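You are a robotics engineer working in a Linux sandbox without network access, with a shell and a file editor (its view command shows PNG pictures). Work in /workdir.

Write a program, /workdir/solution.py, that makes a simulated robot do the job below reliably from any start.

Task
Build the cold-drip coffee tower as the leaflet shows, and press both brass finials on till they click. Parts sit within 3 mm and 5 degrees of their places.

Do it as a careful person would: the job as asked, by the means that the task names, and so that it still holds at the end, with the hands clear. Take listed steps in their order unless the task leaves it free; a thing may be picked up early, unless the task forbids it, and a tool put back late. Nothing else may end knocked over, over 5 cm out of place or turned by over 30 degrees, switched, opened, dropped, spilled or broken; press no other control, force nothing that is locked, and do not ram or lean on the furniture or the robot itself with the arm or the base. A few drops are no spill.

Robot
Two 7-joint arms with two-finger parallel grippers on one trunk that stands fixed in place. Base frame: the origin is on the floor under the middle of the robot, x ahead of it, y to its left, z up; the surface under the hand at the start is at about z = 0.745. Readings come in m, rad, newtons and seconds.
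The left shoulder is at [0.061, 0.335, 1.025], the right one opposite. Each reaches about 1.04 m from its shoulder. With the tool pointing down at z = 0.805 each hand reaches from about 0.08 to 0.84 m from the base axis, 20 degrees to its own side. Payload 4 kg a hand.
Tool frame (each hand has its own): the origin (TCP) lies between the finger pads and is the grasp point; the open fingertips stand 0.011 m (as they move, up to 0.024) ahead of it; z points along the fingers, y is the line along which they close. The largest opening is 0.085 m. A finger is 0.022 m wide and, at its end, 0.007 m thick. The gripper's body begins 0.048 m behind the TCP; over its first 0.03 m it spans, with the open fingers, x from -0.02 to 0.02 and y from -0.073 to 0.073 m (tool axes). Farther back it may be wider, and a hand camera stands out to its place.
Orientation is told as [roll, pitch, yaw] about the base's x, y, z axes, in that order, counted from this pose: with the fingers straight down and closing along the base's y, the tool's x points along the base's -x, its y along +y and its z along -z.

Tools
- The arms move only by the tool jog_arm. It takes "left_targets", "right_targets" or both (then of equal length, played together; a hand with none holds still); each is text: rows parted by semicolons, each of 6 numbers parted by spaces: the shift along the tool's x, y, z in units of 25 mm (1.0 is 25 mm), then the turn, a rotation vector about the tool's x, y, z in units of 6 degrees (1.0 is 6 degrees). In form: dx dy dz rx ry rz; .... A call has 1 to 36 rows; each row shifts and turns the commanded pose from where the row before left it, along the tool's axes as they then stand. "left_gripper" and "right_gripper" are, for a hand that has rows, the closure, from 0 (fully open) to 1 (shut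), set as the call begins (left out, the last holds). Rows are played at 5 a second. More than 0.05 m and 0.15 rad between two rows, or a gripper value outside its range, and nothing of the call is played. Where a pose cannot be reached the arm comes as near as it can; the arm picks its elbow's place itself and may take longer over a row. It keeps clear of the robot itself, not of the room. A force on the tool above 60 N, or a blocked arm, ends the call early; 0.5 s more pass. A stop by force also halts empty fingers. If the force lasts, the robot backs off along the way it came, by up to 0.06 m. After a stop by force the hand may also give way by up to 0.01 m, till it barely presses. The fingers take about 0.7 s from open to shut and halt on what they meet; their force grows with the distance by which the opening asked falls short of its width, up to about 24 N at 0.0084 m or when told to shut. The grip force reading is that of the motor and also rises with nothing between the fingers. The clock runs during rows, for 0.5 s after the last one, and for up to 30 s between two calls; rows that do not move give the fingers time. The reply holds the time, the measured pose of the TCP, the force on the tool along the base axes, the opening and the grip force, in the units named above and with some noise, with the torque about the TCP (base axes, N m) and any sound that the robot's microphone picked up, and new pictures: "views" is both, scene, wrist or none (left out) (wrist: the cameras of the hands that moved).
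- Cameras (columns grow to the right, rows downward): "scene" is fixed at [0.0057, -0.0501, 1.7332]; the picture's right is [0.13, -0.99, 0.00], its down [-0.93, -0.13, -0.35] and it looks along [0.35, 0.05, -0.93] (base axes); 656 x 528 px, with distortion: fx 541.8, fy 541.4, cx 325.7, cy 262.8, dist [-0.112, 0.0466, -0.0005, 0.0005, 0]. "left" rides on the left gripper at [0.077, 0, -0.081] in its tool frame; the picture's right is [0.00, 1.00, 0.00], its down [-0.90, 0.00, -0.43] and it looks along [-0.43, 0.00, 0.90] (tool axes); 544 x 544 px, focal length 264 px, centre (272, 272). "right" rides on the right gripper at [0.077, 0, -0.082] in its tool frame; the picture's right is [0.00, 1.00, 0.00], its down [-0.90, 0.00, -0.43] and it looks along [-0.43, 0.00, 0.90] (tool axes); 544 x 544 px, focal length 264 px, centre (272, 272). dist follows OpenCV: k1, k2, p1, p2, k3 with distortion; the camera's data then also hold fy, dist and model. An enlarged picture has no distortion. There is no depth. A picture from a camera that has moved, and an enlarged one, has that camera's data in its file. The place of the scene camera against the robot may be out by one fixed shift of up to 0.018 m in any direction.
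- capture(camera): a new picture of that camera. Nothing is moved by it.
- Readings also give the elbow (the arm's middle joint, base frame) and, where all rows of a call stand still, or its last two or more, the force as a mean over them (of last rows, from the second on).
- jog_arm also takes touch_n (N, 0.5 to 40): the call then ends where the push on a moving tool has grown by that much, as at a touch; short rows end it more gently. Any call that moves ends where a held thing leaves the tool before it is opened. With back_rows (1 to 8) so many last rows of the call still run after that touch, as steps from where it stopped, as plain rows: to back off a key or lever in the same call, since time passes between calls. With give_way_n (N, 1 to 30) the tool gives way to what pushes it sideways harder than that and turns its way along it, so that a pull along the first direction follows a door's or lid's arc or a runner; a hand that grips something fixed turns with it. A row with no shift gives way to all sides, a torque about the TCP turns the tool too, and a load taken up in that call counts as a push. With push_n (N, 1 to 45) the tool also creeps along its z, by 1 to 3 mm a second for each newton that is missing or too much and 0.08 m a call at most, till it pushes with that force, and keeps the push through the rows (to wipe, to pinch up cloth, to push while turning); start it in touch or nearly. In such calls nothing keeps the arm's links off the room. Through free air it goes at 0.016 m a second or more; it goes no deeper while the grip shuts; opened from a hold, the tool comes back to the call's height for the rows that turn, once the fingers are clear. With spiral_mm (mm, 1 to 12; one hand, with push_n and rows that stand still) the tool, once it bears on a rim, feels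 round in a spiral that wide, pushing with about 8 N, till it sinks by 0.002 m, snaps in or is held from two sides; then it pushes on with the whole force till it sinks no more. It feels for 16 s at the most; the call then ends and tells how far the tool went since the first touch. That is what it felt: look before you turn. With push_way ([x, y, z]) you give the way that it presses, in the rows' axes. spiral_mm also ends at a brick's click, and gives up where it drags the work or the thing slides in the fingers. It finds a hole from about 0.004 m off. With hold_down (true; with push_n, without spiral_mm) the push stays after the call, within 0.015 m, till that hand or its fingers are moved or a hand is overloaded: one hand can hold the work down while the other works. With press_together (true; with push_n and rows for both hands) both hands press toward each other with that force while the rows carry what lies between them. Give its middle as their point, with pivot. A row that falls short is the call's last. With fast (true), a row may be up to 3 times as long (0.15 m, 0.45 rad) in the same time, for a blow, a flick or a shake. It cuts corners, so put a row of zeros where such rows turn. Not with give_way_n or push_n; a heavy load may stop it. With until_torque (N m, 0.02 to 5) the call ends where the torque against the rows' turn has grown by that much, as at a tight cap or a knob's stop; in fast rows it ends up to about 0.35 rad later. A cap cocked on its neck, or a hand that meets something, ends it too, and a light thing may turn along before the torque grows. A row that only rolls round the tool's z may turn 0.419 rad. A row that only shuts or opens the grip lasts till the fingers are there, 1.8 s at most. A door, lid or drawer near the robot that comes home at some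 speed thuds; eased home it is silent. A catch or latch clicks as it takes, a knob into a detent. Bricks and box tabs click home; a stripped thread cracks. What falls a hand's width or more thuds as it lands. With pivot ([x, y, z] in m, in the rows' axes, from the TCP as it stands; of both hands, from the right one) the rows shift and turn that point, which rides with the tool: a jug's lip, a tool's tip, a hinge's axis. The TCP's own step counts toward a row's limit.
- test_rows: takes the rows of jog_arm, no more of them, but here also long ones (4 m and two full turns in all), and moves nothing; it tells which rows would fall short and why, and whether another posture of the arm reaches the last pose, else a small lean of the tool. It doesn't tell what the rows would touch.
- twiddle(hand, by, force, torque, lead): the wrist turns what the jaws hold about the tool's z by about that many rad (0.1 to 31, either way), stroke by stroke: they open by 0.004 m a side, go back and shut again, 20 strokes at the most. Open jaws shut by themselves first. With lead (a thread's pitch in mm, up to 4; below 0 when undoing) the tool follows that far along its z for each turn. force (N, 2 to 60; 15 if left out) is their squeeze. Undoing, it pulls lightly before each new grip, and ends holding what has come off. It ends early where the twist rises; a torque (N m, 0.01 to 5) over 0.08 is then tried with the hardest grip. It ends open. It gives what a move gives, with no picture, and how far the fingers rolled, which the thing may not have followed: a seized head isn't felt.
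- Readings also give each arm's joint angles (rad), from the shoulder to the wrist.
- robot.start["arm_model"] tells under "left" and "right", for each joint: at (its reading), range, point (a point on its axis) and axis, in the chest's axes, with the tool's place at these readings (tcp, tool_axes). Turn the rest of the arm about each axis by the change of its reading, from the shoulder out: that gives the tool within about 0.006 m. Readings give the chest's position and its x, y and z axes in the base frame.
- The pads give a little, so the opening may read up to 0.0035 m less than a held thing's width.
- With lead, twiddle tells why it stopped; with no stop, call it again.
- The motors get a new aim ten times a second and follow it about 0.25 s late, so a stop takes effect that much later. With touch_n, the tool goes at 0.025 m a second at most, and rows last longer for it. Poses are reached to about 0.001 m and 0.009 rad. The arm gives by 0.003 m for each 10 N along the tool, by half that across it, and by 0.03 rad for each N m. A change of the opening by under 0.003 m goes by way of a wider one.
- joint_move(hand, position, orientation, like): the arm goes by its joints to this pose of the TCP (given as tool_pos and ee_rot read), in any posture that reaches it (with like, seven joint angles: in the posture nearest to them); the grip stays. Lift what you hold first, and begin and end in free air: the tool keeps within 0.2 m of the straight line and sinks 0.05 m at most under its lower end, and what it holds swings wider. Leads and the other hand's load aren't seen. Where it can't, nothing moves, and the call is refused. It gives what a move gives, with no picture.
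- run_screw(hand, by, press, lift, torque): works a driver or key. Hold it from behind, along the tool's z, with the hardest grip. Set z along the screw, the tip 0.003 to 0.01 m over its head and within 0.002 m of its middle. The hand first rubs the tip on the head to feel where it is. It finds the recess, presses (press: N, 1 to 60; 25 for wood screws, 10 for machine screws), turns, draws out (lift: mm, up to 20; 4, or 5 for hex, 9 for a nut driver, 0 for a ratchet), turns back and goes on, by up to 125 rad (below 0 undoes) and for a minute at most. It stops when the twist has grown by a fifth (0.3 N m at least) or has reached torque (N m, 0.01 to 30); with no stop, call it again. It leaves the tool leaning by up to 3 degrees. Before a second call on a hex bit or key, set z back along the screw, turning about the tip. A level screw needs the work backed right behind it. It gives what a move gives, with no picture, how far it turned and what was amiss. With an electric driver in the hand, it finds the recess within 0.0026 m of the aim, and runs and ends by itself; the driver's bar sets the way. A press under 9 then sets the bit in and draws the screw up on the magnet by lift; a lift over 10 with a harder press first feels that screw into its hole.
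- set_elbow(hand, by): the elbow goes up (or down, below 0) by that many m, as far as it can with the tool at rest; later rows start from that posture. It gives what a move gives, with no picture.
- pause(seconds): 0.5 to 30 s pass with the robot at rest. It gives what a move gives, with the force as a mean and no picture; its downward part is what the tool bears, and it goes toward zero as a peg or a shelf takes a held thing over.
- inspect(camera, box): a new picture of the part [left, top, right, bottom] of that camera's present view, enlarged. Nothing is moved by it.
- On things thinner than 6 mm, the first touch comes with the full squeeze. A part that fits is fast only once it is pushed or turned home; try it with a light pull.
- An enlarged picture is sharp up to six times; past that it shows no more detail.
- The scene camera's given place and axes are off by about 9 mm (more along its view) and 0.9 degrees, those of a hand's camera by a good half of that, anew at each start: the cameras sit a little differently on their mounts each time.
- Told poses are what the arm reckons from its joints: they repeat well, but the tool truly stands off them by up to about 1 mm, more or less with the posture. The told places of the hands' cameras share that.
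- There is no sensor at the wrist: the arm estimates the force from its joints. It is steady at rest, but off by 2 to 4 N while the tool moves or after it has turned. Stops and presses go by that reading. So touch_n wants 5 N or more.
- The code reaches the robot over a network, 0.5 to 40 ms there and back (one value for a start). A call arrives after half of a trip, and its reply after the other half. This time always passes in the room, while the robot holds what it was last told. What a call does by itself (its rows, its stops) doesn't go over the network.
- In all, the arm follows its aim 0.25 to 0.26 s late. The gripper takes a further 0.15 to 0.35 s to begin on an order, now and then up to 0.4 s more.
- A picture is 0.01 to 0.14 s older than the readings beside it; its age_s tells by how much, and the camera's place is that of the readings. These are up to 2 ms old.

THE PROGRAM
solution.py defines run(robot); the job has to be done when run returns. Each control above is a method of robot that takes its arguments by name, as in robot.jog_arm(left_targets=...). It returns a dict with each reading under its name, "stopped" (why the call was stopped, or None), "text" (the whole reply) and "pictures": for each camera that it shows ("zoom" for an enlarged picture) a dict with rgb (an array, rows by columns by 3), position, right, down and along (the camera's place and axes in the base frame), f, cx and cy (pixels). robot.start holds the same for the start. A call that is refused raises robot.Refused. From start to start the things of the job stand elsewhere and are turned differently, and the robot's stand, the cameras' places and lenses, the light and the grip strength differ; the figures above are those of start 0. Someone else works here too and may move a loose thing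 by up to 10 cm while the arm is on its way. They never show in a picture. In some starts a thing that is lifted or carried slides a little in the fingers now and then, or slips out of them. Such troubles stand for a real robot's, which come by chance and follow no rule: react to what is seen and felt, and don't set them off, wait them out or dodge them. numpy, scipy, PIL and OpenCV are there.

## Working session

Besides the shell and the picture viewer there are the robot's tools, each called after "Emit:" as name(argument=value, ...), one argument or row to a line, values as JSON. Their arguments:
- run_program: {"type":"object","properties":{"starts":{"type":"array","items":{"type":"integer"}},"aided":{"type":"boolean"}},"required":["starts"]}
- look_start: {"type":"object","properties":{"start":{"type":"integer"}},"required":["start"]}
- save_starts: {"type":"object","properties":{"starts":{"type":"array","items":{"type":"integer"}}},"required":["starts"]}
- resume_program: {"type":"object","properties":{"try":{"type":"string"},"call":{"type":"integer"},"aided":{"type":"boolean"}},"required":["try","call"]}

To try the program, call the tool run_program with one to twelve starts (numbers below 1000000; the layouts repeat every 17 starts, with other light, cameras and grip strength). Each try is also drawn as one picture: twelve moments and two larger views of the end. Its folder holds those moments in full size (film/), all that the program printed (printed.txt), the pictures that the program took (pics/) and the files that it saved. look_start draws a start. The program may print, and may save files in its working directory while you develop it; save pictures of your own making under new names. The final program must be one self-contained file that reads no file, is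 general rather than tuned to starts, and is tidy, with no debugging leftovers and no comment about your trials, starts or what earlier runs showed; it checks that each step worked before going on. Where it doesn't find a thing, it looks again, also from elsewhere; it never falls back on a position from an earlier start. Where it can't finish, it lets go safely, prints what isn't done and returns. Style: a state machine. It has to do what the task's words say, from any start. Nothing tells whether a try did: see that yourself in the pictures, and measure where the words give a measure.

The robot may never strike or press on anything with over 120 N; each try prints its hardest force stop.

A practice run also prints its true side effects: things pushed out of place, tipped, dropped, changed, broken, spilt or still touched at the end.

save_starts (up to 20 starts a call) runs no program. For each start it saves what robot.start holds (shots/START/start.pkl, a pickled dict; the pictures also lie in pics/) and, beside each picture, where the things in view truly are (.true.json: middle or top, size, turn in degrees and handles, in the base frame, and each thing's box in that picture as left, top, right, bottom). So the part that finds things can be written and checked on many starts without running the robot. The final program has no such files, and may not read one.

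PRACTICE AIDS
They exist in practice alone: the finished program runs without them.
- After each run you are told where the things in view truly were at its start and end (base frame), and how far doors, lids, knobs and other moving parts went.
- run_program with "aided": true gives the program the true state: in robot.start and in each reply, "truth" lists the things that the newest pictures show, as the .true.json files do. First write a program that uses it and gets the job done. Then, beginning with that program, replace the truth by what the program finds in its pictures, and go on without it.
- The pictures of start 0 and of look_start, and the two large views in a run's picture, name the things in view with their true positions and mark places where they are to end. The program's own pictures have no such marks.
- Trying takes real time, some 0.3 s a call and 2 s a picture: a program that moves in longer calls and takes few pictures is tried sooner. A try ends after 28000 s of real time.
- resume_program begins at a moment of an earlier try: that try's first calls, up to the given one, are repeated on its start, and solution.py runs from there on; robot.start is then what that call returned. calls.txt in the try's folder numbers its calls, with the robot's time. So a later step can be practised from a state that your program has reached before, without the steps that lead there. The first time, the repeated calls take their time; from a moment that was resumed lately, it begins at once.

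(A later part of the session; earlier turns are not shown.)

```bash
cd /workdir && cat src/a_geometry.py src/b_parts.py src/c_arm.py
```

```text
"""Builds the cold-drip coffee tower of the leaflet with two arms and their hand cameras.

Poses are 4 x 4 matrices in the base frame; lengths are metres, angles radians.
"""
import copy
import functools
import itertools
from dataclasses import dataclass

import cv2
import numpy as np
from scipy.spatial.transform import Rotation


# ---------------------------------------------------------------- geometry

UP = np.array([0.0, 0.0, 1.0])
TOOL_DOWN = np.diag([-1.0, 1.0, -1.0])
DEG = np.pi / 180


class Setback(Exception):
    """A step did not work out; the state machine decides what comes next."""


def unit(v):
    v = np.asarray(v, float)
    return v / np.maximum(np.linalg.norm(v, axis=-1, keepdims=True), 1e-12)


def turn(vector):
    return cv2.Rodrigues(np.asarray(vector, float))[0]


def turn_of(axes):
    return Rotation.from_matrix(axes).as_rotvec()


def frame(origin=(0, 0, 0), axes=None):
    pose = np.eye(4)
    pose[:3, 3] = origin
    if axes is not None:
        pose[:3, :3] = axes
    return pose


def inverse(pose):
    return frame(-pose[:3, :3].T @ pose[:3, 3], pose[:3, :3].T)


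def place(pose, points):
    return np.asarray(points, float) @ pose[:3, :3].T + pose[:3, 3]


def shifted(pose, by):
    return frame(pose[:3, 3] + by, pose[:3, :3])


def axes_along(axis):
    """Axes whose z is the given direction and whose y is level."""
    z = unit(axis)
    y = np.cross(UP, z)
    y = unit(y) if np.linalg.norm(y) > 1e-6 else np.array([0.0, 1.0, 0.0])
    return np.column_stack([np.cross(y, z), y, z])


def tool_axes(heading, lean, camera_above=True):
    """Tool axes with a level closing line; the fingers lean from the vertical toward the heading."""
    z = np.array([np.sin(lean) * np.cos(heading), np.sin(lean) * np.sin(heading), -np.cos(lean)])
    y = np.array([-np.sin(heading), np.cos(heading), 0.0]) * (-1 if camera_above else 1)
    return np.column_stack([np.cross(y, z), y, z])


def angle_between(a, b):
    return float(np.arccos(np.clip(unit(a) @ unit(b), -1, 1)))


def swung(axes, axis):
    """The axes, turned by the least that lays their z along the given direction."""
    about = np.cross(axes[:, 2], axis)
    about = unit(about) if np.linalg.norm(about) > 1e-9 else axes[:, 1]
    return turn(about * angle_between(axes[:, 2], axis)) @ axes


def gap(a, b):
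    """Distance and angle between two poses."""
    return (float(np.linalg.norm(a[:3, 3] - b[:3, 3])),
            float(np.linalg.norm(turn_of(a[:3, :3].T @ b[:3, :3]))))


def between(a, b, shares):
    """Poses at these shares of the straight way from a to b."""
    shares = np.asarray(shares, float)[:, None]
    poses = np.tile(np.eye(4), (len(shares), 1, 1))
    poses[:, :3, :3] = a[:3, :3] @ Rotation.from_rotvec(shares * turn_of(a[:3, :3].T @ b[:3, :3])).as_matrix()
    poses[:, :3, 3] = a[:3, 3] + shares * (b[:3, 3] - a[:3, 3])
    return poses


def subdivide(start, waypoints, step, swing):
    """The way through the waypoints in pieces no longer than step and swing."""
    pieces = []
    for goal in waypoints:
        distance, angle = gap(start, goal)
        count = max(1, int(np.ceil(max(distance / step, angle / swing))))
        pieces.append(between(start, goal, np.arange(1, count + 1) / count))
        start = goal
    return np.concatenate(pieces)


@dataclass
class Solid:
    """A box (three half sizes) or a cylinder along z (radius, half length) about its pose."""
    pose: np.ndarray
    half: tuple

    def moved(self, pose):
        return Solid(pose @ self.pose, self.half)

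    def distance(self, points):
        local = np.abs((points - self.pose[:3, 3]) @ self.pose[:3, :3])
        if len(self.half) == 2:
            local = np.stack([np.hypot(local[..., 0], local[..., 1]), local[..., 2]], -1)
        local -= self.half
        return np.linalg.norm(np.maximum(local, 0), axis=-1) + np.minimum(local.max(-1), 0)


def box(x, y, z):
    """The box that spans these three ranges."""
    spans = np.array([x, y, z], float)
    return Solid(frame(spans.mean(1)), tuple(np.abs(np.diff(spans)[:, 0]) / 2))


def drum(radius, low, high, x=0.0, y=0.0):
    return Solid(frame((x, y, (low + high) / 2)), (radius, (high - low) / 2))


def rod_between(a, b, radius):
    return Solid(frame((a + b) / 2, axes_along(b - a)), (radius, np.linalg.norm(b - a) / 2 + radius))


def cube(centre, half):
    return centre + half * np.array(list(itertools.product((-1, 1), repeat=3)))


def clearance(solids, centres, radii, enough=0.05):
    """The least gap, up to enough, between the solids and each row of spheres in centres (rows, spheres, 3)."""
    middle = centres.mean(1)
    extent = (np.linalg.norm(centres - middle[:, None], axis=-1) + radii).max(1)
    least = np.full(len(centres), float(enough))
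    for solid in solids:
        near = np.flatnonzero(solid.distance(middle) - extent < least)
        if len(near):
            least[near] = np.minimum(least[near], (solid.distance(centres[near]) - radii).min(1))
    return least


def carried(poses, spheres):
    """Centres of the spheres (rows of x, y, z, radius) as they ride on each of the poses."""
    return np.einsum('nij,pj->npi', poses[:, :3, :3], spheres[:, :3]) + poses[:, None, :3, 3]


# ---------------------------------------------------------------- parts

@dataclass
class Lathe:
    """A turned body; its profile runs as (radius, height) in mm from the underside round to the top."""
    profile: list
    colour: str
    at: tuple = (0.0, 0.0)

    def __post_init__(self):
        self.profile = np.array(self.profile, float) / 1000

    def drums(self, pick):
        """Stacked cylinders round (pick = max) or within (pick = min) the body."""
        return [drum(pick(r0, r1), z0, z1, *self.at)
                for (r0, z0), (r1, z1) in zip(self.profile, self.profile[1:]) if z1 > z0]


@dataclass
class Slab:
    """A box, by its three ranges in mm."""
    spans: list
    colour: str

    def __post_init__(self):
        self.spans = np.array(self.spans, float) / 1000


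class Kind:
    """The shape of a part: its origin lies in the middle of its underside, z points up."""

    def __init__(self, name, bodies, holes=()):
        self.name, self.holes = name, holes
        self.lathes = [b for b in bodies if isinstance(b, Lathe)]
        self.slabs = [b for b in bodies if isinstance(b, Slab)]
        boxes = [box(*slab.spans) for slab in self.slabs]
        self.solids = boxes + [d for lathe in self.lathes for d in lathe.drums(max)]
        self.opaque = boxes + [d for lathe in self.lathes if lathe.colour != 'glass' and lathe.profile[0, 0] == 0
                               for d in lathe.drums(min)]
        self.round = not self.slabs
        self.skin = self.surface_points()
        self.height = self.skin[:, 2].max()
        self.radius = np.hypot(*self.skin[:, :2].T).max()
        self.middle = UP * self.height / 2
        self.extent = np.linalg.norm(self.skin - self.middle, axis=1).max()

    def surface_points(self):
        points = []
        for slab in self.slabs:
            points += itertools.product(*[np.linspace(a, b, 2 + int((b - a) / 0.016)) for a, b in slab.spans])
        for lathe in self.lathes:
            for (r0, z0), (r1, z1) in zip(lathe.profile, lathe.profile[1:]):
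                for share in np.linspace(0, 1, 2 + int((z1 - z0) / 0.02)) if z1 > z0 else ():
                    r, z = r0 + share * (r1 - r0), z0 + share * (z1 - z0)
                    points += [(lathe.at[0] + r * np.cos(a), lathe.at[1] + r * np.sin(a), z)
                               for a in np.linspace(0, 2 * np.pi, 16 if r > 0.015 else 8, endpoint=False)]
        return np.unique(np.round(points, 5), axis=0)


def pin(low, high, at=(0.0, 0.0)):
    return Lathe([(0, low), (4.8, low), (4.8, high - 1.3), (3.5, high), (0, high)], 'brass', at)


def pillar(name, length, colour):
    return Kind(name, [Lathe([(0, 0), (11.9, 0), (11.9, length), (0, length)], colour), pin(length, length + 26)])


def tube(inner, outer, low, high, colour, at=(0.0, 0.0)):
    return Lathe([(inner, low), (outer, low), (outer, high), (inner, high), (inner, low)], colour, at)


PIN_SPAN = 0.075
FOOT = Kind('slate foot', [Slab([(-60, 60), (-105, 105), (0, 20)], 'black'), tube(31.2, 35.3, 20, 25, 'brass'),
                           pin(20, 36, (0, PIN_SPAN)), pin(20, 36, (0, -PIN_SPAN))])
BOARD = Kind('parts board', [
    Slab([(-150, 150), (-350, 350), (0, 12)], 'beige'),
    Slab([(-112, -88), (-315, -265), (105, 110)], 'beige'),
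    Slab([(-112, -88), (-315, -309), (12, 105)], 'beige'), Slab([(-112, -88), (-271, -265), (12, 105)], 'beige'),
    tube(15.4, 21, 12, 39, 'beige', (0.0, 0.29)), tube(15.4, 21, 12, 39, 'beige', (0.10, -0.30)),
    *[Slab([(-118, -82), (y - 4, y + 4), (12, 24)], 'beige') for y in (-170, -80, 80, 170)],
    *[Lathe([(0, 12), (4, 12), (4, 25), (0, 25)], 'beige', at)
      for at in [(0.02, -0.16), (0.02, -0.22), (0.105, -0.16), (0.105, -0.22), (0.105, 0.16), (0.105, 0.22)]]])
LEAFLET = Kind('leaflet', [Slab([(-148.5, 160), (-210, 210), (0, 2)], 'grey'), Slab([(-133, -66), (-196, -85), (0, 3)], 'black'),
                           Lathe([(0, 2), (15, 2), (15, 4), (0, 4)], 'teal', (-0.099, -0.14))])
LEAFLET_SLOPE = 63 * DEG
CARAFE = Kind('carafe', [
    Lathe([(0, 0), (28.8, 0), (30.3, 2), (30.3, 68.8), (28.1, 76), (20.7, 86.1), (24.55, 101)], 'glass'),
    tube(30.6, 30.7, 39.5, 59.2, 'teal')])
DARK_PILLAR = pillar('long dark pillar', 125, 'walnut')
PALE_PILLAR = pillar('short pale pillar', 100, 'maple')
SHELF = Kind('tower shelf', [Slab([(-28, 28), (-97, 97), (0, 10)], 'walnut')],
             holes=[(0, y, z, r) for z in (0, 0.010) for y, r in ((0, 0.0154), (PIN_SPAN, 0.0057), (-PIN_SPAN, 0.0057))])
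BREWER = Kind('short brew cylinder', [
    Lathe([(0, 0), (2.5, 0), (3.8, 1.5), (3.8, 12)], 'glass'),
    Lathe([(0, 12), (13, 12), (14.5, 13.5), (14.5, 24), (26, 24), (26, 32), (0, 32)], 'black'),
    tube(23, 26.1, 32, 74, 'glass')])
SPREADER = Kind('drip spreader', [
    Lathe([(0, 0), (22, 0), (22, 6), (26, 6), (26, 9), (7, 9), (7, 22), (4.2, 26), (0, 26)], 'grey')])
FINIAL = Kind('brass finial', [Lathe([(0, 0), (11, 0), (11, 20), (6, 25), (0, 25)], 'brass')],
              holes=[(0, 0, 0, 0.0067), (0, 0, 0, 0.0052)])
TANK = Kind('tall water tank', [
    Lathe([(0, 0), (2.5, 0), (3.8, 1.5), (3.8, 12)], 'brass'),
    Lathe([(0, 12), (13, 12), (14.5, 13.5), (14.5, 24), (30, 24), (30, 32), (0, 32)], 'black'),
    tube(27.1, 30.1, 32, 119, 'glass')])
LID = Kind('tank lid', [Lathe([(0, 0), (26, 0), (26, 7), (30, 7), (30, 19), (0, 19)], 'teal')],
           holes=[(0, 0, 0, 0.004), (0, 0, 0.019, 0.0055)])
VALVE = Kind('drip valve rod', [
    Lathe([(0, 0), (1, 0), (2.7, 2), (2.7, 97)], 'brass'),
    Lathe([(0, 97), (8.8, 97), (8.8, 111.8), (7, 114), (0, 114)], 'black')])

# The tilts, in degrees, at which each part can rest on a level surface.
RESTS = {CARAFE: (0, 90, 180), DARK_PILLAR: (0, 90), PALE_PILLAR: (0, 90), SHELF: (0,), BREWER: (0, 47, 90, 180),
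         SPREADER: (0, 141, 180), FINIAL: (0, 90, 180), TANK: (0, 90, 180), LID: (0, 90, 180), VALVE: (86.5,)}
STEADY_RESTS = {CARAFE: (0, 90), DARK_PILLAR: (0, 90), PALE_PILLAR: (0, 90), SHELF: (0,), BREWER: (90, 180),
                SPREADER: (0,), FINIAL: (0, 90), TANK: (90, 180), LID: (0, 90), VALVE: (86.5,)}
# Where the board's pegs, supports and stand hold parts, in the board's frame.
STOCK = ([(DARK_PILLAR, (0.105, y, 0.012)) for y in (0.16, 0.22)] + [(PALE_PILLAR, (0.105, y, 0.012)) for y in (-0.16, -0.22)] +
         [(SHELF, (-0.1, y, 0.024)) for y in (0.125, -0.125)] + [(VALVE, (-0.1, -0.29, 0.014))])


@dataclass(eq=False)
class Step:
    """A step of the leaflet: the part, its place across and over the foot, and how deep it goes in there (mm)."""
    kind: Kind
    across: float
    height: float
    depth: float


STEPS = [Step(CARAFE, 0, 20, 5), Step(DARK_PILLAR, 75, 20, 16), Step(DARK_PILLAR, -75, 20, 16), Step(SHELF, 0, 145, 26),
         Step(BREWER, 0, 131, 24), Step(SPREADER, 0, 198, 6), Step(PALE_PILLAR, 75, 155, 16), Step(PALE_PILLAR, -75, 155, 16),
         Step(SHELF, 0, 255, 26), Step(FINIAL, 75, 265, 16), Step(FINIAL, -75, 265, 16), Step(TANK, 0, 241, 24),
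         Step(LID, 0, 353, 7), Step(VALVE, 0, 276, 96)]


@dataclass(eq=False)
class Thing:
    """A part and where it is believed to be."""
    kind: Kind
    pose: np.ndarray
    built: bool = False

    def solids(self):
        return [solid.moved(self.pose) for solid in self.kind.solids]

    def opaque(self):
        return [solid.moved(self.pose) for solid in self.kind.opaque]

    def middle(self):
        return place(self.pose, self.kind.middle)


# ---------------------------------------------------------------- arms

WIDEST = 0.085
HOME_JOINTS = np.array([0.0, -0.15, 0.0, 1.75, 0.0, 1.10, 0.0])
ROW_SHIFT, ROW_TURN, MOST_ROWS = 0.025, 6 * DEG, 36


def fingertip(opening):
    """How far the fingertips stand ahead of the TCP; the fingers swing on a parallelogram."""
    return np.sqrt(0.057 ** 2 - (opening / 2 - 0.005) ** 2) - 0.0325


def hand_spheres(opening, margin=0.0):
    """The hand's outline in the tool frame; all but the fingers' ends are grown by the margin."""
    half, tip = opening / 2, fingertip(opening)
    ends, body = [], []
    for side in (-1, 1):
        for x, y, back in itertools.product((-0.011, 0, 0.011), (0, 0.012), np.linspace(0, 0.036, 6)):
            ends.append((x, side * (half + y), tip - back, 0.0))
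        knuckle = np.array([side * (half + 0.018), tip - 0.05])
        crank = np.array([side * (0.055 + 0.11 * opening), -0.075 - 0.24 * opening])
        for share in np.linspace(0, 1, 4):
            body.append((0, *(knuckle + share * (crank - knuckle)), 0.014))
            y, z = (1 - share) * np.array([side * (half + 0.009), tip - 0.046]) + share * np.array([side * 0.013, -0.088])
            body += [(x, y, z, 0.008) for x in (-0.012, 0.012)]
        body += [(0, side * 0.022, z, 0.023) for z in (-0.072, -0.094)]
        body.append((0.06, side * 0.028, -0.165, 0.025))
    body += [(0, 0, -0.07, 0.022), (0.082, 0, -0.107, 0.025), (0.055, 0, -0.125, 0.013), (0.06, 0, -0.165, 0.025),
             (-0.044, 0, -0.098, 0.022), (-0.044, 0, -0.118, 0.022)]
    body += [(0.028 * np.cos(a), 0.028 * np.sin(a), -0.117, 0.013) for a in np.arange(8) * np.pi / 4]
    body += [(0, 0, z, 0.043) for z in np.linspace(-0.14, -0.27, 6)]
    return np.vstack([ends, np.array(body) + [0, 0, 0, margin]])


def hand_boxes(opening):
    """Boxes in the tool frame that cover what the hand's own camera sees of the hand."""
    half, tip = opening / 2, fingertip(opening)
    boxes = [box((-0.02, 0.02), (-0.044, 0.044), (-0.085, -0.048))]
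    for side in (-1, 1):
        boxes += [box((-0.011, 0.011), (side * half, side * (half + 0.014)), (tip - 0.04, tip)),
                  box((-0.02, 0.02), (side * min(half, 0.013), side * (half + 0.035)), (-0.085, tip - 0.05)),
                  box((-0.02, 0.02), (side * half, side * (half + 0.028)), (tip - 0.06, tip - 0.037))]
    return boxes


def finger_pads(opening):
    """What the hand's camera sees clearly of each pad: its pale flank and the far edge of its inner face."""
    half, tip = 500 * opening, 1000 * fingertip(opening)
    faces = [((10.99, 11), (1.6, 6.75), (-39, -4.9)), ((-11, -10.99), (0.14, 0.15), (-39, -7))]
    return Kind('finger pads', [Slab([x, np.sort(side * (half + np.array(y))), tip + np.array(z)], 'grey')
                                for x, y, z in faces for side in (-1, 1)])


class Chain:
    """The kinematics of one arm, for many postures at once."""
    LINK_RADII = np.array([0.06, 0.06, 0.06, 0.078, 0.055, 0.052, 0.052, 0.068])
    END_MARGINS = np.array([0.3, 0.15, 0.3, 0.05, 0.3, 0.05, 0.15])

    def __init__(self, model, chest):
        self.rest = np.array(model['at'])
        self.low, self.high = np.array(model['range']).T
        self.points = place(chest, model['point'])
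        self.axes = unit(model['axis']) @ chest[:3, :3].T
        self.tool = chest @ frame(model['tcp'], turn(turn_of(np.array(model['tool_axes']).T)))
        self.cross = np.array([np.cross(np.eye(3), axis) for axis in self.axes])

    def forward(self, joints):
        """Tool poses, and a point on and the direction of each joint's axis."""
        count = len(joints)
        moved = np.tile(np.eye(4), (count, 1, 1))
        points, axes = np.empty((count, 7, 3)), np.empty((count, 7, 3))
        for i, angle in enumerate((joints - self.rest).T[:, :, None, None]):
            points[:, i] = moved[:, :3, :3] @ self.points[i] + moved[:, :3, 3]
            axes[:, i] = moved[:, :3, :3] @ self.axes[i]
            spin = np.eye(3) + np.sin(angle) * self.cross[i] + (1 - np.cos(angle)) * (self.cross[i] @ self.cross[i])
            moved[:, :3, :3] = moved[:, :3, :3] @ spin
            moved[:, :3, 3] = points[:, i] - moved[:, :3, :3] @ self.points[i]
        return moved @ self.tool, points, axes

    def follow(self, joints, ways):
        """Postures along the ways (steps, rows, 4, 4) with the least joint motion, as the arm picks them.

        Also gives each posture's reserve: how far it stays from the joints' ends, from singular postures
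        and from full stretch.
        """
        postures, reserves = [], []
        for goal in ways:
            for _ in range(3):
                tool, points, axes = self.forward(joints)
                error = np.hstack([goal[:, :3, 3] - tool[:, :3, 3],
                                   np.cross(tool[:, :3, :3], goal[:, :3, :3], axis=1).sum(2) / 2])
                rates = np.concatenate([np.cross(axes, tool[:, None, :3, 3] - points), axes], 2)
                step = rates @ np.linalg.solve(rates.transpose(0, 2, 1) @ rates + 1e-5 * np.eye(6), error[..., None])
                joints = joints + np.clip(step[..., 0], -0.3, 0.3)
            to_ends = np.minimum(joints - self.low, self.high - joints) - self.END_MARGINS
            sines, cosines = np.sin(joints.T), np.cos(joints.T)
            to_locks = np.hypot([sines[5], sines[1], sines[1]], [cosines[4], cosines[2], sines[5]]) - 0.2
            reserve = np.min([to_ends.min(1), to_locks.min(0), joints[:, 3] - 0.3], 0)
            postures.append(joints)
            reserves.append(np.where(np.linalg.norm(error, axis=1) < 0.004, reserve, -1.0))
        return np.array(postures), np.array(reserves)

    def links(self, joints):
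        """Centres of the spheres that cover upper arm, elbow, forearm and wrist."""
        points = self.forward(joints)[1]
        shoulder, elbow, wrist = points[:, 1], points[:, 3], points[:, 5]
        return np.stack([shoulder + s * (elbow - shoulder) for s in (0.4, 0.6, 0.8, 1)] +
                        [elbow + s * (wrist - elbow) for s in (0.25, 0.5, 0.75, 1)], 1)


class Arm:
    """One arm with its gripper: keeps the commanded pose and turns ways into rows."""

    def __init__(self, robot, name):
        self.robot, self.name = robot, name
        start = robot.start
        self.chain = Chain(start['arm_model'][name], frame(start['chest position'], np.array(start['chest axes']).T))
        self.home = self.chain.forward(HOME_JOINTS[None])[0][0]
        self.shoulder = self.chain.points[1]
        self.side, self.clicks = np.sign(self.shoulder[1]), 0
        self.read(start)
        self.aim = self.pose

    def read(self, reply):
        def reading(key):
            return np.array(reply[f'{self.name}_{key}'], float)
        self.pose = frame(reading('tool_pos'), Rotation.from_euler('xyz', reading('ee_rot')).as_matrix() @ TOOL_DOWN)
        self.joints, self.force, self.opening = reading('joint angles'), reading('ft_force'), float(reading('opening'))
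        self.stopped, self.text = reply['stopped'], reply['text']
        self.clicks += any('heard' in line and ('snap' in line or 'click' in line) for line in self.text.split('\n'))

    def rows(self, poses):
        rows, last = [], self.aim
        for pose in poses:
            step = inverse(last) @ pose
            rows.append(' '.join(f'{v:.5f}' for v in (*step[:3, 3] / ROW_SHIFT, *turn_of(step[:3, :3]) / ROW_TURN)))
            last = pose
        return {f'{self.name}_targets': '; '.join(rows)}

    def play(self, poses, **options):
        """Plays the poses as rows; False if the robot ended a call early."""
        for first in range(0, len(poses), MOST_ROWS):
            part = poses[first:first + MOST_ROWS]
            self.read(self.robot.jog_arm(**self.rows(part), **options))
            distance, angle = gap(part[-1], self.pose)
            self.aim = self.pose if self.stopped or distance > 0.0015 or angle > 0.012 else part[-1]
            if self.stopped:
                return False
        return True

    def move(self, waypoints, step=0.035, swing=0.12, rest=2, **options):
        poses = list(subdivide(self.aim, waypoints, step, swing))
        return self.play(poses + poses[-1:] * rest, **options)

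    def grip(self, opening, rest=4):
        closure = float(np.clip(1 - opening / WIDEST, 0, 1))
        return self.play([self.aim] * rest, **{f'{self.name}_gripper': closure})

    def reaches(self, waypoints):
        """Whether the robot itself finds the way playable."""
        try:
            reply = self.robot.test_rows(**self.rows(subdivide(self.aim, waypoints, 1.0, 1.0)))
        except self.robot.Refused:
            return False
        return 'fall short' not in reply['text']

    def swing(self, joints):
        """Goes by the joints to this posture."""
        pose = self.chain.forward(joints[None])[0][0]
        orientation = Rotation.from_matrix(pose[:3, :3] @ TOOL_DOWN).as_euler('xyz')
        self.read(self.robot.joint_move(hand=self.name, position=pose[:3, 3].tolist(),
                                        orientation=orientation.tolist(), like=joints.tolist()))
        self.aim = pose if gap(pose, self.pose)[0] < 0.0015 else self.pose

    def solids(self, joints=None):
        """This arm as an obstacle for the other one, as it stands or in the given posture."""
        (tool,), (points,), _ = self.chain.forward((self.joints if joints is None else joints)[None])
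        camera, tip = place(tool, [(0.05, 0, -0.13), (0, 0, -0.05)])
        return [rod_between(points[1], points[3], 0.045), rod_between(points[3], points[5], 0.07),
                rod_between(points[5], tip, 0.075), rod_between(camera, tip, 0.06)]
```

```bash
cd /workdir && cat src/d_views.py src/e_detect.py
```

```text
# ---------------------------------------------------------------- pictures and model fitting

def nudge(values):
    """A pose from three shifts and a rotation vector."""
    return frame(values[:3], turn(values[3:6]))


def blocked(solids, points, eye):
    """Which of the points a solid hides from the eye."""
    hidden = np.zeros(len(points), bool)
    if not len(points):
        return hidden
    middle = points.mean(0)
    extent = np.linalg.norm(points - middle, axis=1).max()
    sight = middle + np.linspace(0, 1, 12)[:, None] * (eye - middle)
    for solid in solids:
        if solid.distance(sight).min() > extent + np.linalg.norm(eye - middle) / 20:
            continue
        start = (points - solid.pose[:3, 3]) @ solid.pose[:3, :3]
        ray = (eye - points) @ solid.pose[:3, :3] + 1e-9
        half = np.maximum(np.array(solid.half) - 0.0004, 0)
        flats = half if len(half) == 3 else half[[0, 0, 1]]
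        ends = (np.array([-flats, flats])[:, None] - start) / ray
        enter, leave = ends.min(0).max(1), ends.max(0).min(1)
        if len(half) == 2:
            a, b = (ray[:, :2] ** 2).sum(1), (ray[:, :2] * start[:, :2]).sum(1)
            root = np.sqrt(np.maximum(b * b - a * ((start[:, :2] ** 2).sum(1) - half[0] ** 2), 0))
            enter, leave = np.maximum(enter, (-b - root) / a), np.minimum(leave, (-b + root) / a)
        hidden |= (leave > np.maximum(enter, 0) + 1e-6) & (enter < 1)
    return hidden


def ring(at, radius, height, spacing):
    """Points round a level circle, and their outward directions."""
    angles = np.linspace(0, 2 * np.pi, max(8, int(2 * np.pi * radius / spacing)), endpoint=False)
    outward = np.column_stack([np.cos(angles), np.sin(angles), 0 * angles])
    return np.array([*at, height]) + radius * outward, outward


def stations(a, b, spacing):
    count = max(1, round(np.linalg.norm(b - a) / spacing))
    return a + (np.arange(count)[:, None] + 0.5) / count * (b - a)


def lathe_edges(lathe, eye, spacing):
    """The rims that face the eye (of a glass wall, all but its floor's), and the two contour lines of each wall."""
    corners, glass = lathe.profile, lathe.colour == 'glass'
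    runs = unit(np.diff(corners, axis=0))
    closed = np.allclose(corners[0], corners[-1])
    for i, (radius, height) in enumerate(corners[:len(corners) - closed]):
        faces = [runs[j] for j in (i - 1, i) if (0 <= j or closed) and j < len(runs)]
        if radius == 0 or (len(faces) == 2 and faces[0] @ faces[1] > 0.9):
            continue
        points, outward = ring(lathe.at, radius, height, spacing)
        facing = [((dz * outward - dr * UP) * (eye - points)).sum(1) > 0 for dr, dz in faces]
        convex = faces[0][0] * faces[-1][1] - faces[0][1] * faces[-1][0] >= 0
        seen = (np.any if convex else np.all)(facing, 0) | (glass and height > 0.003)
        yield points[seen], np.cross(UP, outward[seen])
    offset = eye[:2] - lathe.at
    for a, b, (dr, dz) in zip(corners, corners[1:], runs):
        cosine = (a[0] + dr / dz * (eye[2] - a[1])) / (np.hypot(*offset) + 1e-9) if dz > 0 else 2
        for side in (-1, 1) if abs(cosine) < 1 else ():
            angle = np.arctan2(offset[1], offset[0]) + side * np.arccos(cosine)
            ends = [np.array([lathe.at[0] + r * np.cos(angle), lathe.at[1] + r * np.sin(angle), z]) for r, z in (a, b)]
            points = stations(*ends, spacing)
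            yield points, np.tile(unit(ends[1] - ends[0]), (len(points), 1))


def slab_edges(slab, eye, spacing):
    facing = np.column_stack([eye < slab.spans[:, 0], eye > slab.spans[:, 1]])
    for along, first, second in itertools.product(range(3), range(2), range(2)):
        i, j = (along + 1) % 3, (along + 2) % 3
        if facing[i, first] or facing[j, second]:
            ends = np.zeros((2, 3))
            ends[:, along], ends[:, i], ends[:, j] = slab.spans[along], slab.spans[i, first], slab.spans[j, second]
            points = stations(*ends, spacing)
            yield points, np.tile(np.eye(3)[along], (len(points), 1))


def outline(kind, eye, spacing):
    """Points on the edges of a kind that show from the eye, with their directions; all in the part's frame."""
    edges = [edge for lathe in kind.lathes for edge in lathe_edges(lathe, eye, spacing)]
    edges += [edge for slab in kind.slabs for edge in slab_edges(slab, eye, spacing)]
    for x, y, height, radius in kind.holes:
        if unit(eye - (x, y, height))[2] * np.sign(height - kind.height / 2) > 0.2:
            points, outward = ring((x, y), radius, height, spacing / 2)
            edges.append((points, np.cross(UP, outward)))
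    points, directions = (np.concatenate(column) for column in zip(*edges))
    seen = ~blocked(kind.opaque, points, eye)
    return points[seen], directions[seen]


def group_outline(members, eye, spacing):
    """The same for several things, whose poses and the eye are given in one frame; they may hide each other."""
    edges = []
    for thing in members:
        points, directions = outline(thing.kind, place(inverse(thing.pose), eye), spacing)
        points = place(thing.pose, points)
        seen = ~blocked([solid for other in members if other is not thing for solid in other.opaque()], points, eye)
        edges.append((points[seen], directions[seen] @ thing.pose[:3, :3].T))
    return tuple(np.concatenate(column) for column in zip(*edges))


class Lens:
    """What is learnt about a hand camera: how it really sits on its mount, and how it renders the board's colour."""

    def __init__(self):
        self.seat = np.eye(4)
        self.tint = np.array([4.8, 0.145, 0.225])


class View:
    """A picture of a hand camera, as lightness and two colour channels (red - green, green - blue, all in logs)."""

    def __init__(self, picture, lens, tool, opening):
        axes = np.column_stack([picture['right'], picture['down'], picture['along']])
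        self.told, self.lens, self.tool = frame(picture['position'], turn(turn_of(axes))), lens, tool
        self.drift = np.eye(4)
        self.f, self.centre = picture['f'], np.array([picture['cx'], picture['cy']]) - 0.5
        logs = np.log(cv2.GaussianBlur(np.asarray(picture['rgb'], np.float32), (0, 0), 0.9) + 12)
        self.image = cv2.transform(logs, np.array([[0.3, 0.5, 0.2], [1, -1, 0], [0, 1, -1]], np.float32))
        self.noise = float(np.median(np.linalg.norm(self.image[:, 2:] - self.image[:, :-2], axis=2))) / 2
        self.free = np.ones(self.image.shape[:2], np.uint8)
        for solid in hand_boxes(opening):
            seen = place(inverse(self.pose) @ tool @ solid.pose, cube(0, np.array(solid.half) + 0.002))
            seen[:, 2] = np.maximum(seen[:, 2], 0.01)
            cv2.fillConvexPoly(self.free, cv2.convexHull(self.pixels(seen).astype(np.int32)), 0)

    def unmasked(self):
        """The same view with the hand not blanked out."""
        twin = copy.copy(self)
        twin.free = np.ones_like(self.free)
        return twin

    @property
    def pose(self):
        return self.drift @ self.told @ self.lens.seat

    def pixels(self, seen):
        """Pixels of points that are given in the camera's frame."""
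        return self.f * seen[..., :2] / np.maximum(seen[..., 2:], 1e-3) + self.centre

    def project(self, points):
        return self.pixels(place(inverse(self.pose), points))

    def shows(self, pixels):
        column, row = np.rint(np.moveaxis(pixels, -1, 0)).astype(int)
        height, width = self.free.shape
        inside = (column > 2) & (column < width - 3) & (row > 2) & (row < height - 3)
        return inside & (self.free[row.clip(0, height - 1), column.clip(0, width - 1)] > 0)

    def edges(self, model, relative, spacing, blockers):
        """The visible edge points of a kind, or of a list of things, at this pose in the camera's frame.

        Also gives their pixels and their normals in the picture.
        """
        trace = outline if isinstance(model, Kind) else group_outline
        points, directions = trace(model, inverse(relative)[:3, 3], spacing)
        seen = place(relative, points)
        pixels = self.pixels(seen)
        run = (self.pixels(seen + 1e-4 * directions @ relative[:3, :3].T) - pixels) * seen[:, 2:] / self.f / 1e-4
        keep = self.shows(pixels) & (np.linalg.norm(run, axis=1) > 0.25)
        keep[keep] = ~blocked(blockers, place(self.pose, seen[keep]), self.pose[:3, 3])
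        return points[keep], pixels[keep], unit(run[keep]) @ [[0, 1], [-1, 0]]

    def crossings(self, pixels, normals, span):
        """Offsets (pixels) and strengths (0 to 1) of the clearest edges along each normal."""
        steps = np.arange(-span - 2, span + 3.0)
        grid = (pixels[:, None, None] + steps[:, None, None] * normals[:, None, None] +
                np.arange(-4, 5, 2.0)[:, None] * (normals @ [[0, 1], [-1, 0]])[:, None, None]).astype(np.float32)
        profile = cv2.remap(self.image, grid.reshape(len(pixels), -1, 2), None, cv2.INTER_LINEAR,
                            borderMode=cv2.BORDER_REPLICATE).reshape(*grid.shape[:3], 3).mean(2)
        slope = np.linalg.norm(profile[:, 2:] - profile[:, :-2], axis=2) / 2
        before, peak, after = slope[:, :-2], slope[:, 1:-1], slope[:, 2:]
        offsets = steps[2:-2] + (before - after) / np.minimum(2 * (before + after - 2 * peak), -1e-9)
        excess = np.maximum(peak - 0.8 * self.noise, 0)
        strengths = np.where((peak >= before) & (peak > after), excess / (excess + 1.5 * self.noise + 0.002), 0)
        best = np.argsort(-strengths, axis=1)[:, :5]
        return np.take_along_axis(offsets, best, 1), np.take_along_axis(strengths, best, 1)


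def fit(model, views, relative, spread, reaches, blockers=(), start=None):
    """Fits parameters so that the model's edges fall on edges in the views.

    relative(parameters, view) is the part's pose in that camera's frame; spread says how far each parameter
    may lie from zero. Gives the parameters and the support: the share of the edges that were found in place.
    """
    spread = np.asarray(spread, float)
    values = np.zeros(len(spread)) if start is None else np.array(start, float)
    spacing, support = np.clip(model.radius / 12, 0.001, 0.004) if isinstance(model, Kind) else 0.003, 0.0
    for reach in reaches:
        rows = []
        for view in views:
            points, pixels, normals = view.edges(model, relative(values, view), spacing, blockers)
            if len(points) < 5:
                continue
            scale = place(relative(values, view), points)[:, 2:] / view.f
            rates = [((view.pixels(place(relative(values + step, view), points)) - pixels) * normals).sum(1) / 1e-5
                     for step in 1e-5 * np.eye(len(values))]
            offsets, strengths = view.crossings(pixels, normals, int(2.5 * reach / scale.mean()) + 3)
            rows.append((np.column_stack(rates) * scale, offsets * scale, strengths, np.maximum(reach, 0.8 * scale)))
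        if not rows:
            return values, 0.0
        rates, offsets, strengths, width = (np.concatenate(column) for column in zip(*rows))
        change = np.zeros(len(values))
        for _ in range(6):
            pull = strengths ** 2 * np.exp(-0.5 * ((offsets - (rates @ change)[:, None]) / width) ** 2)
            total = pull.sum(1)
            weighted = rates.T * (total / (total + 0.15) / width[:, 0] ** 2 / 8)
            change = np.linalg.solve(weighted @ rates + np.diag(spread ** -2.0),
                                     weighted @ ((pull * offsets).sum(1) / (total + 1e-9)) - values / spread ** 2)
        values = values + change
        miss = (offsets - (rates @ change)[:, None]) / np.maximum(width, 0.0005)
        support = float((strengths * np.exp(-0.5 * miss ** 2)).max(1).mean())
    return values, support


# ---------------------------------------------------------------- finding things

@functools.cache
def facets(kind):
    """Points spread over a kind's opaque faces, clear of their rims: places, normals times areas, colours."""
    spacing, faces = np.clip(kind.extent / 14, 0.002, 0.03), []
    for slab in kind.slabs:
        grid = [stations(low, high, spacing)[:, 0] for low, high in slab.spans[:2, :, None]]
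        points = np.array([(x, y, slab.spans[2, 1]) for x, y in itertools.product(*grid)])
        faces.append((points, np.tile(UP * spacing ** 2, (len(points), 1)), [slab.colour] * len(points)))
    for lathe in kind.lathes:
        for a, b in zip(lathe.profile, lathe.profile[1:]) if lathe.colour != 'glass' else ():
            bands = stations(a, b, spacing) if b[1] >= a[1] else ()
            for radius, height in bands:
                points, outward = ring(lathe.at, radius, height, spacing)
                normals = ((b - a)[1] * outward - (b - a)[0] * UP) / len(bands) * 2 * np.pi * radius / len(points)
                under_glass = a[0] > b[0] and any(other.colour == 'glass' for other in kind.lathes)
                faces.append((points, normals, ['grey' if under_glass else lathe.colour] * len(points)))
    points, normals, colours = (np.concatenate(column) for column in zip(*faces))
    keep = np.ones(len(points), bool)
    for x, y, height, radius in kind.holes:
        keep &= np.linalg.norm(points - (x, y, height), axis=1) > radius + 0.001
    return points[keep], normals[keep], colours[keep]


def patches(kind, eye):
    """The facets that show from the eye (in the part's frame): places, apparent areas, colours."""
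    points, normals, colours = facets(kind)
    rays = unit(eye - points)
    areas = (normals * rays).sum(1)
    seen = areas > 0.3 * np.linalg.norm(normals, axis=1)
    seen[seen] = ~blocked(kind.opaque, points[seen], eye)
    return points[seen], areas[seen], colours[seen]


# Ranges of lightness, red - green and green - blue against the board's colour, and how softly they end.
COLOURS = {'teal': ((-9, 9), (-9, -0.32), (-0.35, 0)), 'brass': ((-9, 9), (0.05, 0.3), (0.28, 9)),
           'walnut': ((-9, -0.15), (0.055, 0.3), (-0.17, 0.07)), 'maple': ((-9, 0), (0.05, 0.13), (0.08, 0.2)),
           'beige': ((-9, 9), (-0.02, 0.02), (-0.04, 0.04)), 'black': ((-9, -0.45), (-0.18, -0.04), (-0.28, -0.1)),
           'grey': ((-9, 9), (-0.14, -0.05), (-0.26, -0.11))}
SOFTNESS = (0.25, 0.045, 0.08)
DIRECTIONS, EDGE_MARKS, COLOUR_MARKS = 6, 40, 12


def likeness(values, colour):
    beyond = [np.maximum(low - channel, channel - high) / softness
              for channel, (low, high), softness in zip(np.moveaxis(values, -1, 0), COLOURS[colour], SOFTNESS)]
    return np.clip(1 - np.maximum.reduce(beyond), 0, 1).astype(np.float32)


def spread_out(layer, width):
    """Lets each value reach about this many pixels to all sides, fading."""
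    widened = layer
    for reach, share in ((0.5, 1.0), (1.0, 0.75), (1.6, 0.35)):
        size = 2 * round(reach * width) + 1
        widened = np.maximum(widened, share * cv2.dilate(layer, cv2.getStructuringElement(cv2.MORPH_ELLIPSE, (size, size))))
    return widened


def sharp_edges(view):
    """For each direction of the normal, the strength (0 to 1) of the sharp edges in the view."""
    right, down = (cv2.Sobel(view.image, cv2.CV_32F, *order, scale=1 / 8) for order in ((1, 0), (0, 1)))
    normals = [(np.cos(angle), np.sin(angle)) for angle in np.arange(DIRECTIONS) * np.pi / DIRECTIONS]

    def moved(layer, x, y):
        return cv2.warpAffine(layer, np.array([[1, 0, x], [0, 1, y]]), layer.shape[1::-1], borderMode=cv2.BORDER_REPLICATE)
    slopes = []
    for x, y in normals:
        slope = float(x) * right + float(y) * down
        slopes.append(np.linalg.norm(slope + moved(slope, -2 * y, 2 * x) + moved(slope, 2 * y, -2 * x), axis=2) / 3)
    steepest, layers = np.max(slopes, 0), []
    for slope, (x, y) in zip(slopes, normals):
        crest = (slope >= moved(slope, x, y)) & (slope >= moved(slope, -x, -y)) & (slope > 0.85 * steepest)
        excess = np.maximum(slope - np.minimum(moved(slope, 3 * x, 3 * y), moved(slope, -3 * x, -3 * y)) - view.noise, 0)
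        layers.append((crest * excess / (excess + 1.5 * view.noise + 0.003)).astype(np.float32))
    return layers


class Clues:
    """A view laid out for quick look-up: what speaks for an edge of each direction and for each colour.

    What the known things account for speaks neither for nor against anything.
    """

    def __init__(self, view, blur, known=()):
        self.view = view
        shown, unexplained = view.free.copy(), np.ones_like(view.free)
        for thing in known:
            if thing.kind.round or thing.kind is LEAFLET:
                cv2.fillConvexPoly(shown, cv2.convexHull(view.project(place(thing.pose, thing.kind.skin)).clip(-3e3, 3e3).astype(np.int32)), 0)
        if known:
            column, row = np.rint(view.edges(known, inverse(view.pose), 0.0015, ())[1]).astype(int).T
            unexplained[row, column] = 0
        unexplained = cv2.erode(shown & unexplained, np.ones((7, 7), np.uint8))
        edges = [layer * unexplained for layer in sharp_edges(view)]
        self.unrest = cv2.integral((np.max(edges, 0) > 0.4).astype(np.uint8))
        width = blur * view.f / max(view.pose[2, 3] - 0.76, 0.1)
        layers = [np.dstack([(spread_out(layer, width) - 0.3) * unexplained, unexplained]) for layer in edges]
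        for colour in COLOURS:
            alike = shown * likeness(view.image - view.lens.tint, colour)
            layers.append(np.dstack([(spread_out(alike, width / 2) - 0.7) * shown, shown]))
        self.stack = np.vstack([(100 * layer).astype(np.int8) for layer in layers])

    def restless(self, point, radius):
        """The length of the unexplained edges within a radius of the point."""
        seen = place(inverse(self.view.pose), point)
        scale = self.view.f / seen[2]
        (left, top), (right, bottom) = np.clip(self.view.pixels(seen) + np.array([[-1], [1]]) * radius * scale,
                                               0, self.view.free.shape[::-1]).astype(int)
        table = self.unrest
        return (table[bottom, right] - table[top, right] - table[bottom, left] + table[top, left]) / scale


def evenly(weights, count):
    return np.searchsorted(np.cumsum(weights), (np.arange(count) + 0.5) / count * np.sum(weights))


@functools.cache
def sketches(kind):
    """Edge marks, their directions, colour marks and their layers, about the middle, for views every 10 degrees off the axis."""
    rows, count = [], EDGE_MARKS * (1 if kind.round else 3)
    for angle in np.radians(np.arange(0, 181, 10)).clip(0.03, np.pi - 0.03) if kind.round else [0.0]:
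        ray = np.array([np.sin(angle), 0, np.cos(angle)])
        eye = kind.middle + ray * (0.38 if kind.round else 5.0)
        points, directions = outline(kind, eye, kind.extent / 40)
        marks = evenly(np.linalg.norm(np.cross(directions, ray), axis=1) ** 2 + 1e-6, count)
        spots, areas, colours = patches(kind, eye)
        if not len(spots):
            spots, areas, colours = facets(kind)[0], np.ones(len(facets(kind)[0])), facets(kind)[2]
        shares = {colour: areas[colours == colour].sum() for colour in set(colours)}
        picks = evenly(areas / np.array([shares[colour] for colour in colours]) ** 0.6, COLOUR_MARKS)
        rows.append((np.vstack([points[marks], spots[picks]]) - kind.middle, directions[marks],
                     [DIRECTIONS + list(COLOURS).index(colour) for colour in colours[picks]]))
    return [np.array(column) for column in zip(*rows)]


def scan(kind, turns, middles, clues):
    """Scores for the kind with each of the turns (axes) and its middle at each of the points."""
    totals = np.zeros((2, len(middles), len(turns)))
    for clue in clues:
        view, (height, _) = clue.view, clue.view.free.shape
        camera, frames, which = inverse(view.pose), turns, np.zeros(len(turns), int)
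        ray = unit(view.pose[:3, 3] - middles.mean(0))
        if kind.round:
            axis = turns[:, :, 2]
            side = unit(np.cross(axis, ray + 1e-6))
            frames = np.stack([np.cross(side, axis), side, axis], 2)
            which = np.rint(np.arccos(np.clip(axis @ ray, -1, 1)) / (10 * DEG)).astype(int)
        marks, directions, colours = (column[which] for column in sketches(kind))
        frames = (camera[:3, :3] @ frames).transpose(0, 2, 1)
        marks, directions, centres = marks @ frames, directions @ frames, place(camera, middles)
        sight = marks[:, :directions.shape[1]] + centres.mean(0)
        run = directions[..., :2] - sight[..., :2] * directions[..., 2:] / sight[..., 2:]
        layers = np.hstack([np.rint(np.arctan2(run[..., 0], -run[..., 1]) * DIRECTIONS / np.pi) % DIRECTIONS, colours])
        x, y, z = centres.T.astype(np.float32)[:, :, None] + marks.reshape(-1, 3).T.astype(np.float32)[:, None]
        z = np.float32(view.f) / np.maximum(z, 0.02)
        x, y = x * z + np.float32(view.centre[0]), y * z + np.float32(view.centre[1])
        x[(y < 0) | (y > height - 1)] = -9
        values = cv2.remap(clue.stack, x, y + (height * layers.ravel()).astype(np.float32), None, cv2.INTER_NEAREST)
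        weights = np.r_[np.full(directions.shape[1], 0.65 / directions.shape[1]), np.full(COLOUR_MARKS, 0.35 / COLOUR_MARKS)]
        sums = values.reshape(-1, 2 * len(weights)).astype(np.float32) @ np.kron(weights[:, None], np.eye(2)).astype(np.float32)
        totals += sums.T.reshape(totals.shape)
    return totals[0] / (totals[1] + 50)


def posed(kind, middle, axes):
    return frame(middle - axes @ kind.middle, axes)


def rest_turns(kind, tilt):
    """The turns at which a kind can rest with this tilt, close enough for a scan, and the height of its middle."""
    tipped = turn((0, tilt * DEG, 0))
    count = 1 if kind.round and tilt in (0, 180) else int(np.clip(kind.extent / 0.0015, 12, 60))
    turns = [turn(UP * angle) @ tipped for angle in np.arange(count) / count * np.pi * (2 if kind.round else 1)]
    return np.array(turns), -((kind.skin - kind.middle) @ tipped[2]).min()


def best_views(point, views, count):
    """Of the views that show the point: the nearest, and those that differ most from the ones chosen."""
    rest = [view for view in views if place(inverse(view.pose), point)[2] > 0 and view.shows(view.project(point))]
    chosen = []

    def worth(view):
        ray = view.pose[:3, 3] - point
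        novelty = min([angle_between(ray, other.pose[:3, 3] - point) for other in chosen] + [0.5])
        return (novelty + 0.15) * np.sqrt(view.f) / np.linalg.norm(ray)
    while rest and len(chosen) < count:
        chosen.append(max(rest, key=worth))
        rest.remove(chosen[-1])
    return chosen


def refit(thing, views, blockers, shift, swing, reaches):
    """Moves the thing onto its edges in the views; shift and swing say how freely, along and about x, y and z.

    Wide reaches may be drawn to the wrong edges, so the finest ones are also tried alone.
    """
    middle, axes = thing.middle(), thing.pose[:3, :3]

    def pose(values):
        return posed(thing.kind, middle + values[:3], turn(values[3:]) @ axes)
    fits = [fit(thing.kind, views, lambda values, view: inverse(view.pose) @ pose(values),
                np.r_[np.broadcast_to(shift, 3), np.broadcast_to(swing, 3)], stages, blockers) for stages in (reaches, reaches[-2:])]
    thing.pose = pose(fits[fits[1][1] > fits[0][1] + 0.03][0])


@dataclass
class Verdict:
    """How well the views bear out a thing: the shares of its edges and colours that show, and the edge length in view."""
    edges: float
    colours: float
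    length: float
    exposure: float

    @property
    def merit(self):
        """Above zero if the thing is borne out."""
        return self.edges - 0.36 - 0.2 * (1 - self.colours) - 0.4 * max(0.0, 0.6 - self.colours) - max(0.0, 0.4 - self.exposure)


def judge(thing, views, blockers, tolerance=0.0006):
    kind, spacing = thing.kind, np.clip(thing.kind.radius / 12, 0.001, 0.004)
    found, whole, tally = [np.zeros(0)], 1e-9, {}
    for view in views:
        relative = inverse(view.pose) @ thing.pose
        eye = inverse(relative)[:3, 3]
        _, pixels, normals = view.edges(kind, relative, spacing, blockers)
        whole += len(outline(kind, eye, spacing)[0])
        if len(pixels):
            width = max(1.0, tolerance * view.f / np.linalg.norm(eye - kind.middle))
            offsets, strengths = view.crossings(pixels, normals, int(2 * width) + 3)
            found.append((strengths * np.exp(-0.5 * (offsets / width) ** 2)).max(1))
        points, areas, colours = patches(kind, eye)
        points = place(thing.pose, points)
        pixels = view.project(points)
        seen = view.shows(pixels)
        seen[seen] = ~blocked(blockers, points[seen], view.pose[:3, 3])
        for colour in set(colours[seen]):
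            these = seen & (colours == colour)
            column, row = np.rint(pixels[these]).astype(int).T
            alike = likeness(view.image[row, column] - view.lens.tint, colour)
            tally[colour] = tally.get(colour, 0) + np.array([alike @ areas[these], areas[these].sum()])
    found = np.concatenate(found)
    hits, areas = np.array([*tally.values(), (0.5e-6, 1e-6)]).T
    return Verdict(found.sum() / max(len(found), 1), hits / areas @ areas ** 0.4 / (areas ** 0.4).sum(),
                   len(found) * spacing / max(len(views), 1), len(found) / whole)
```

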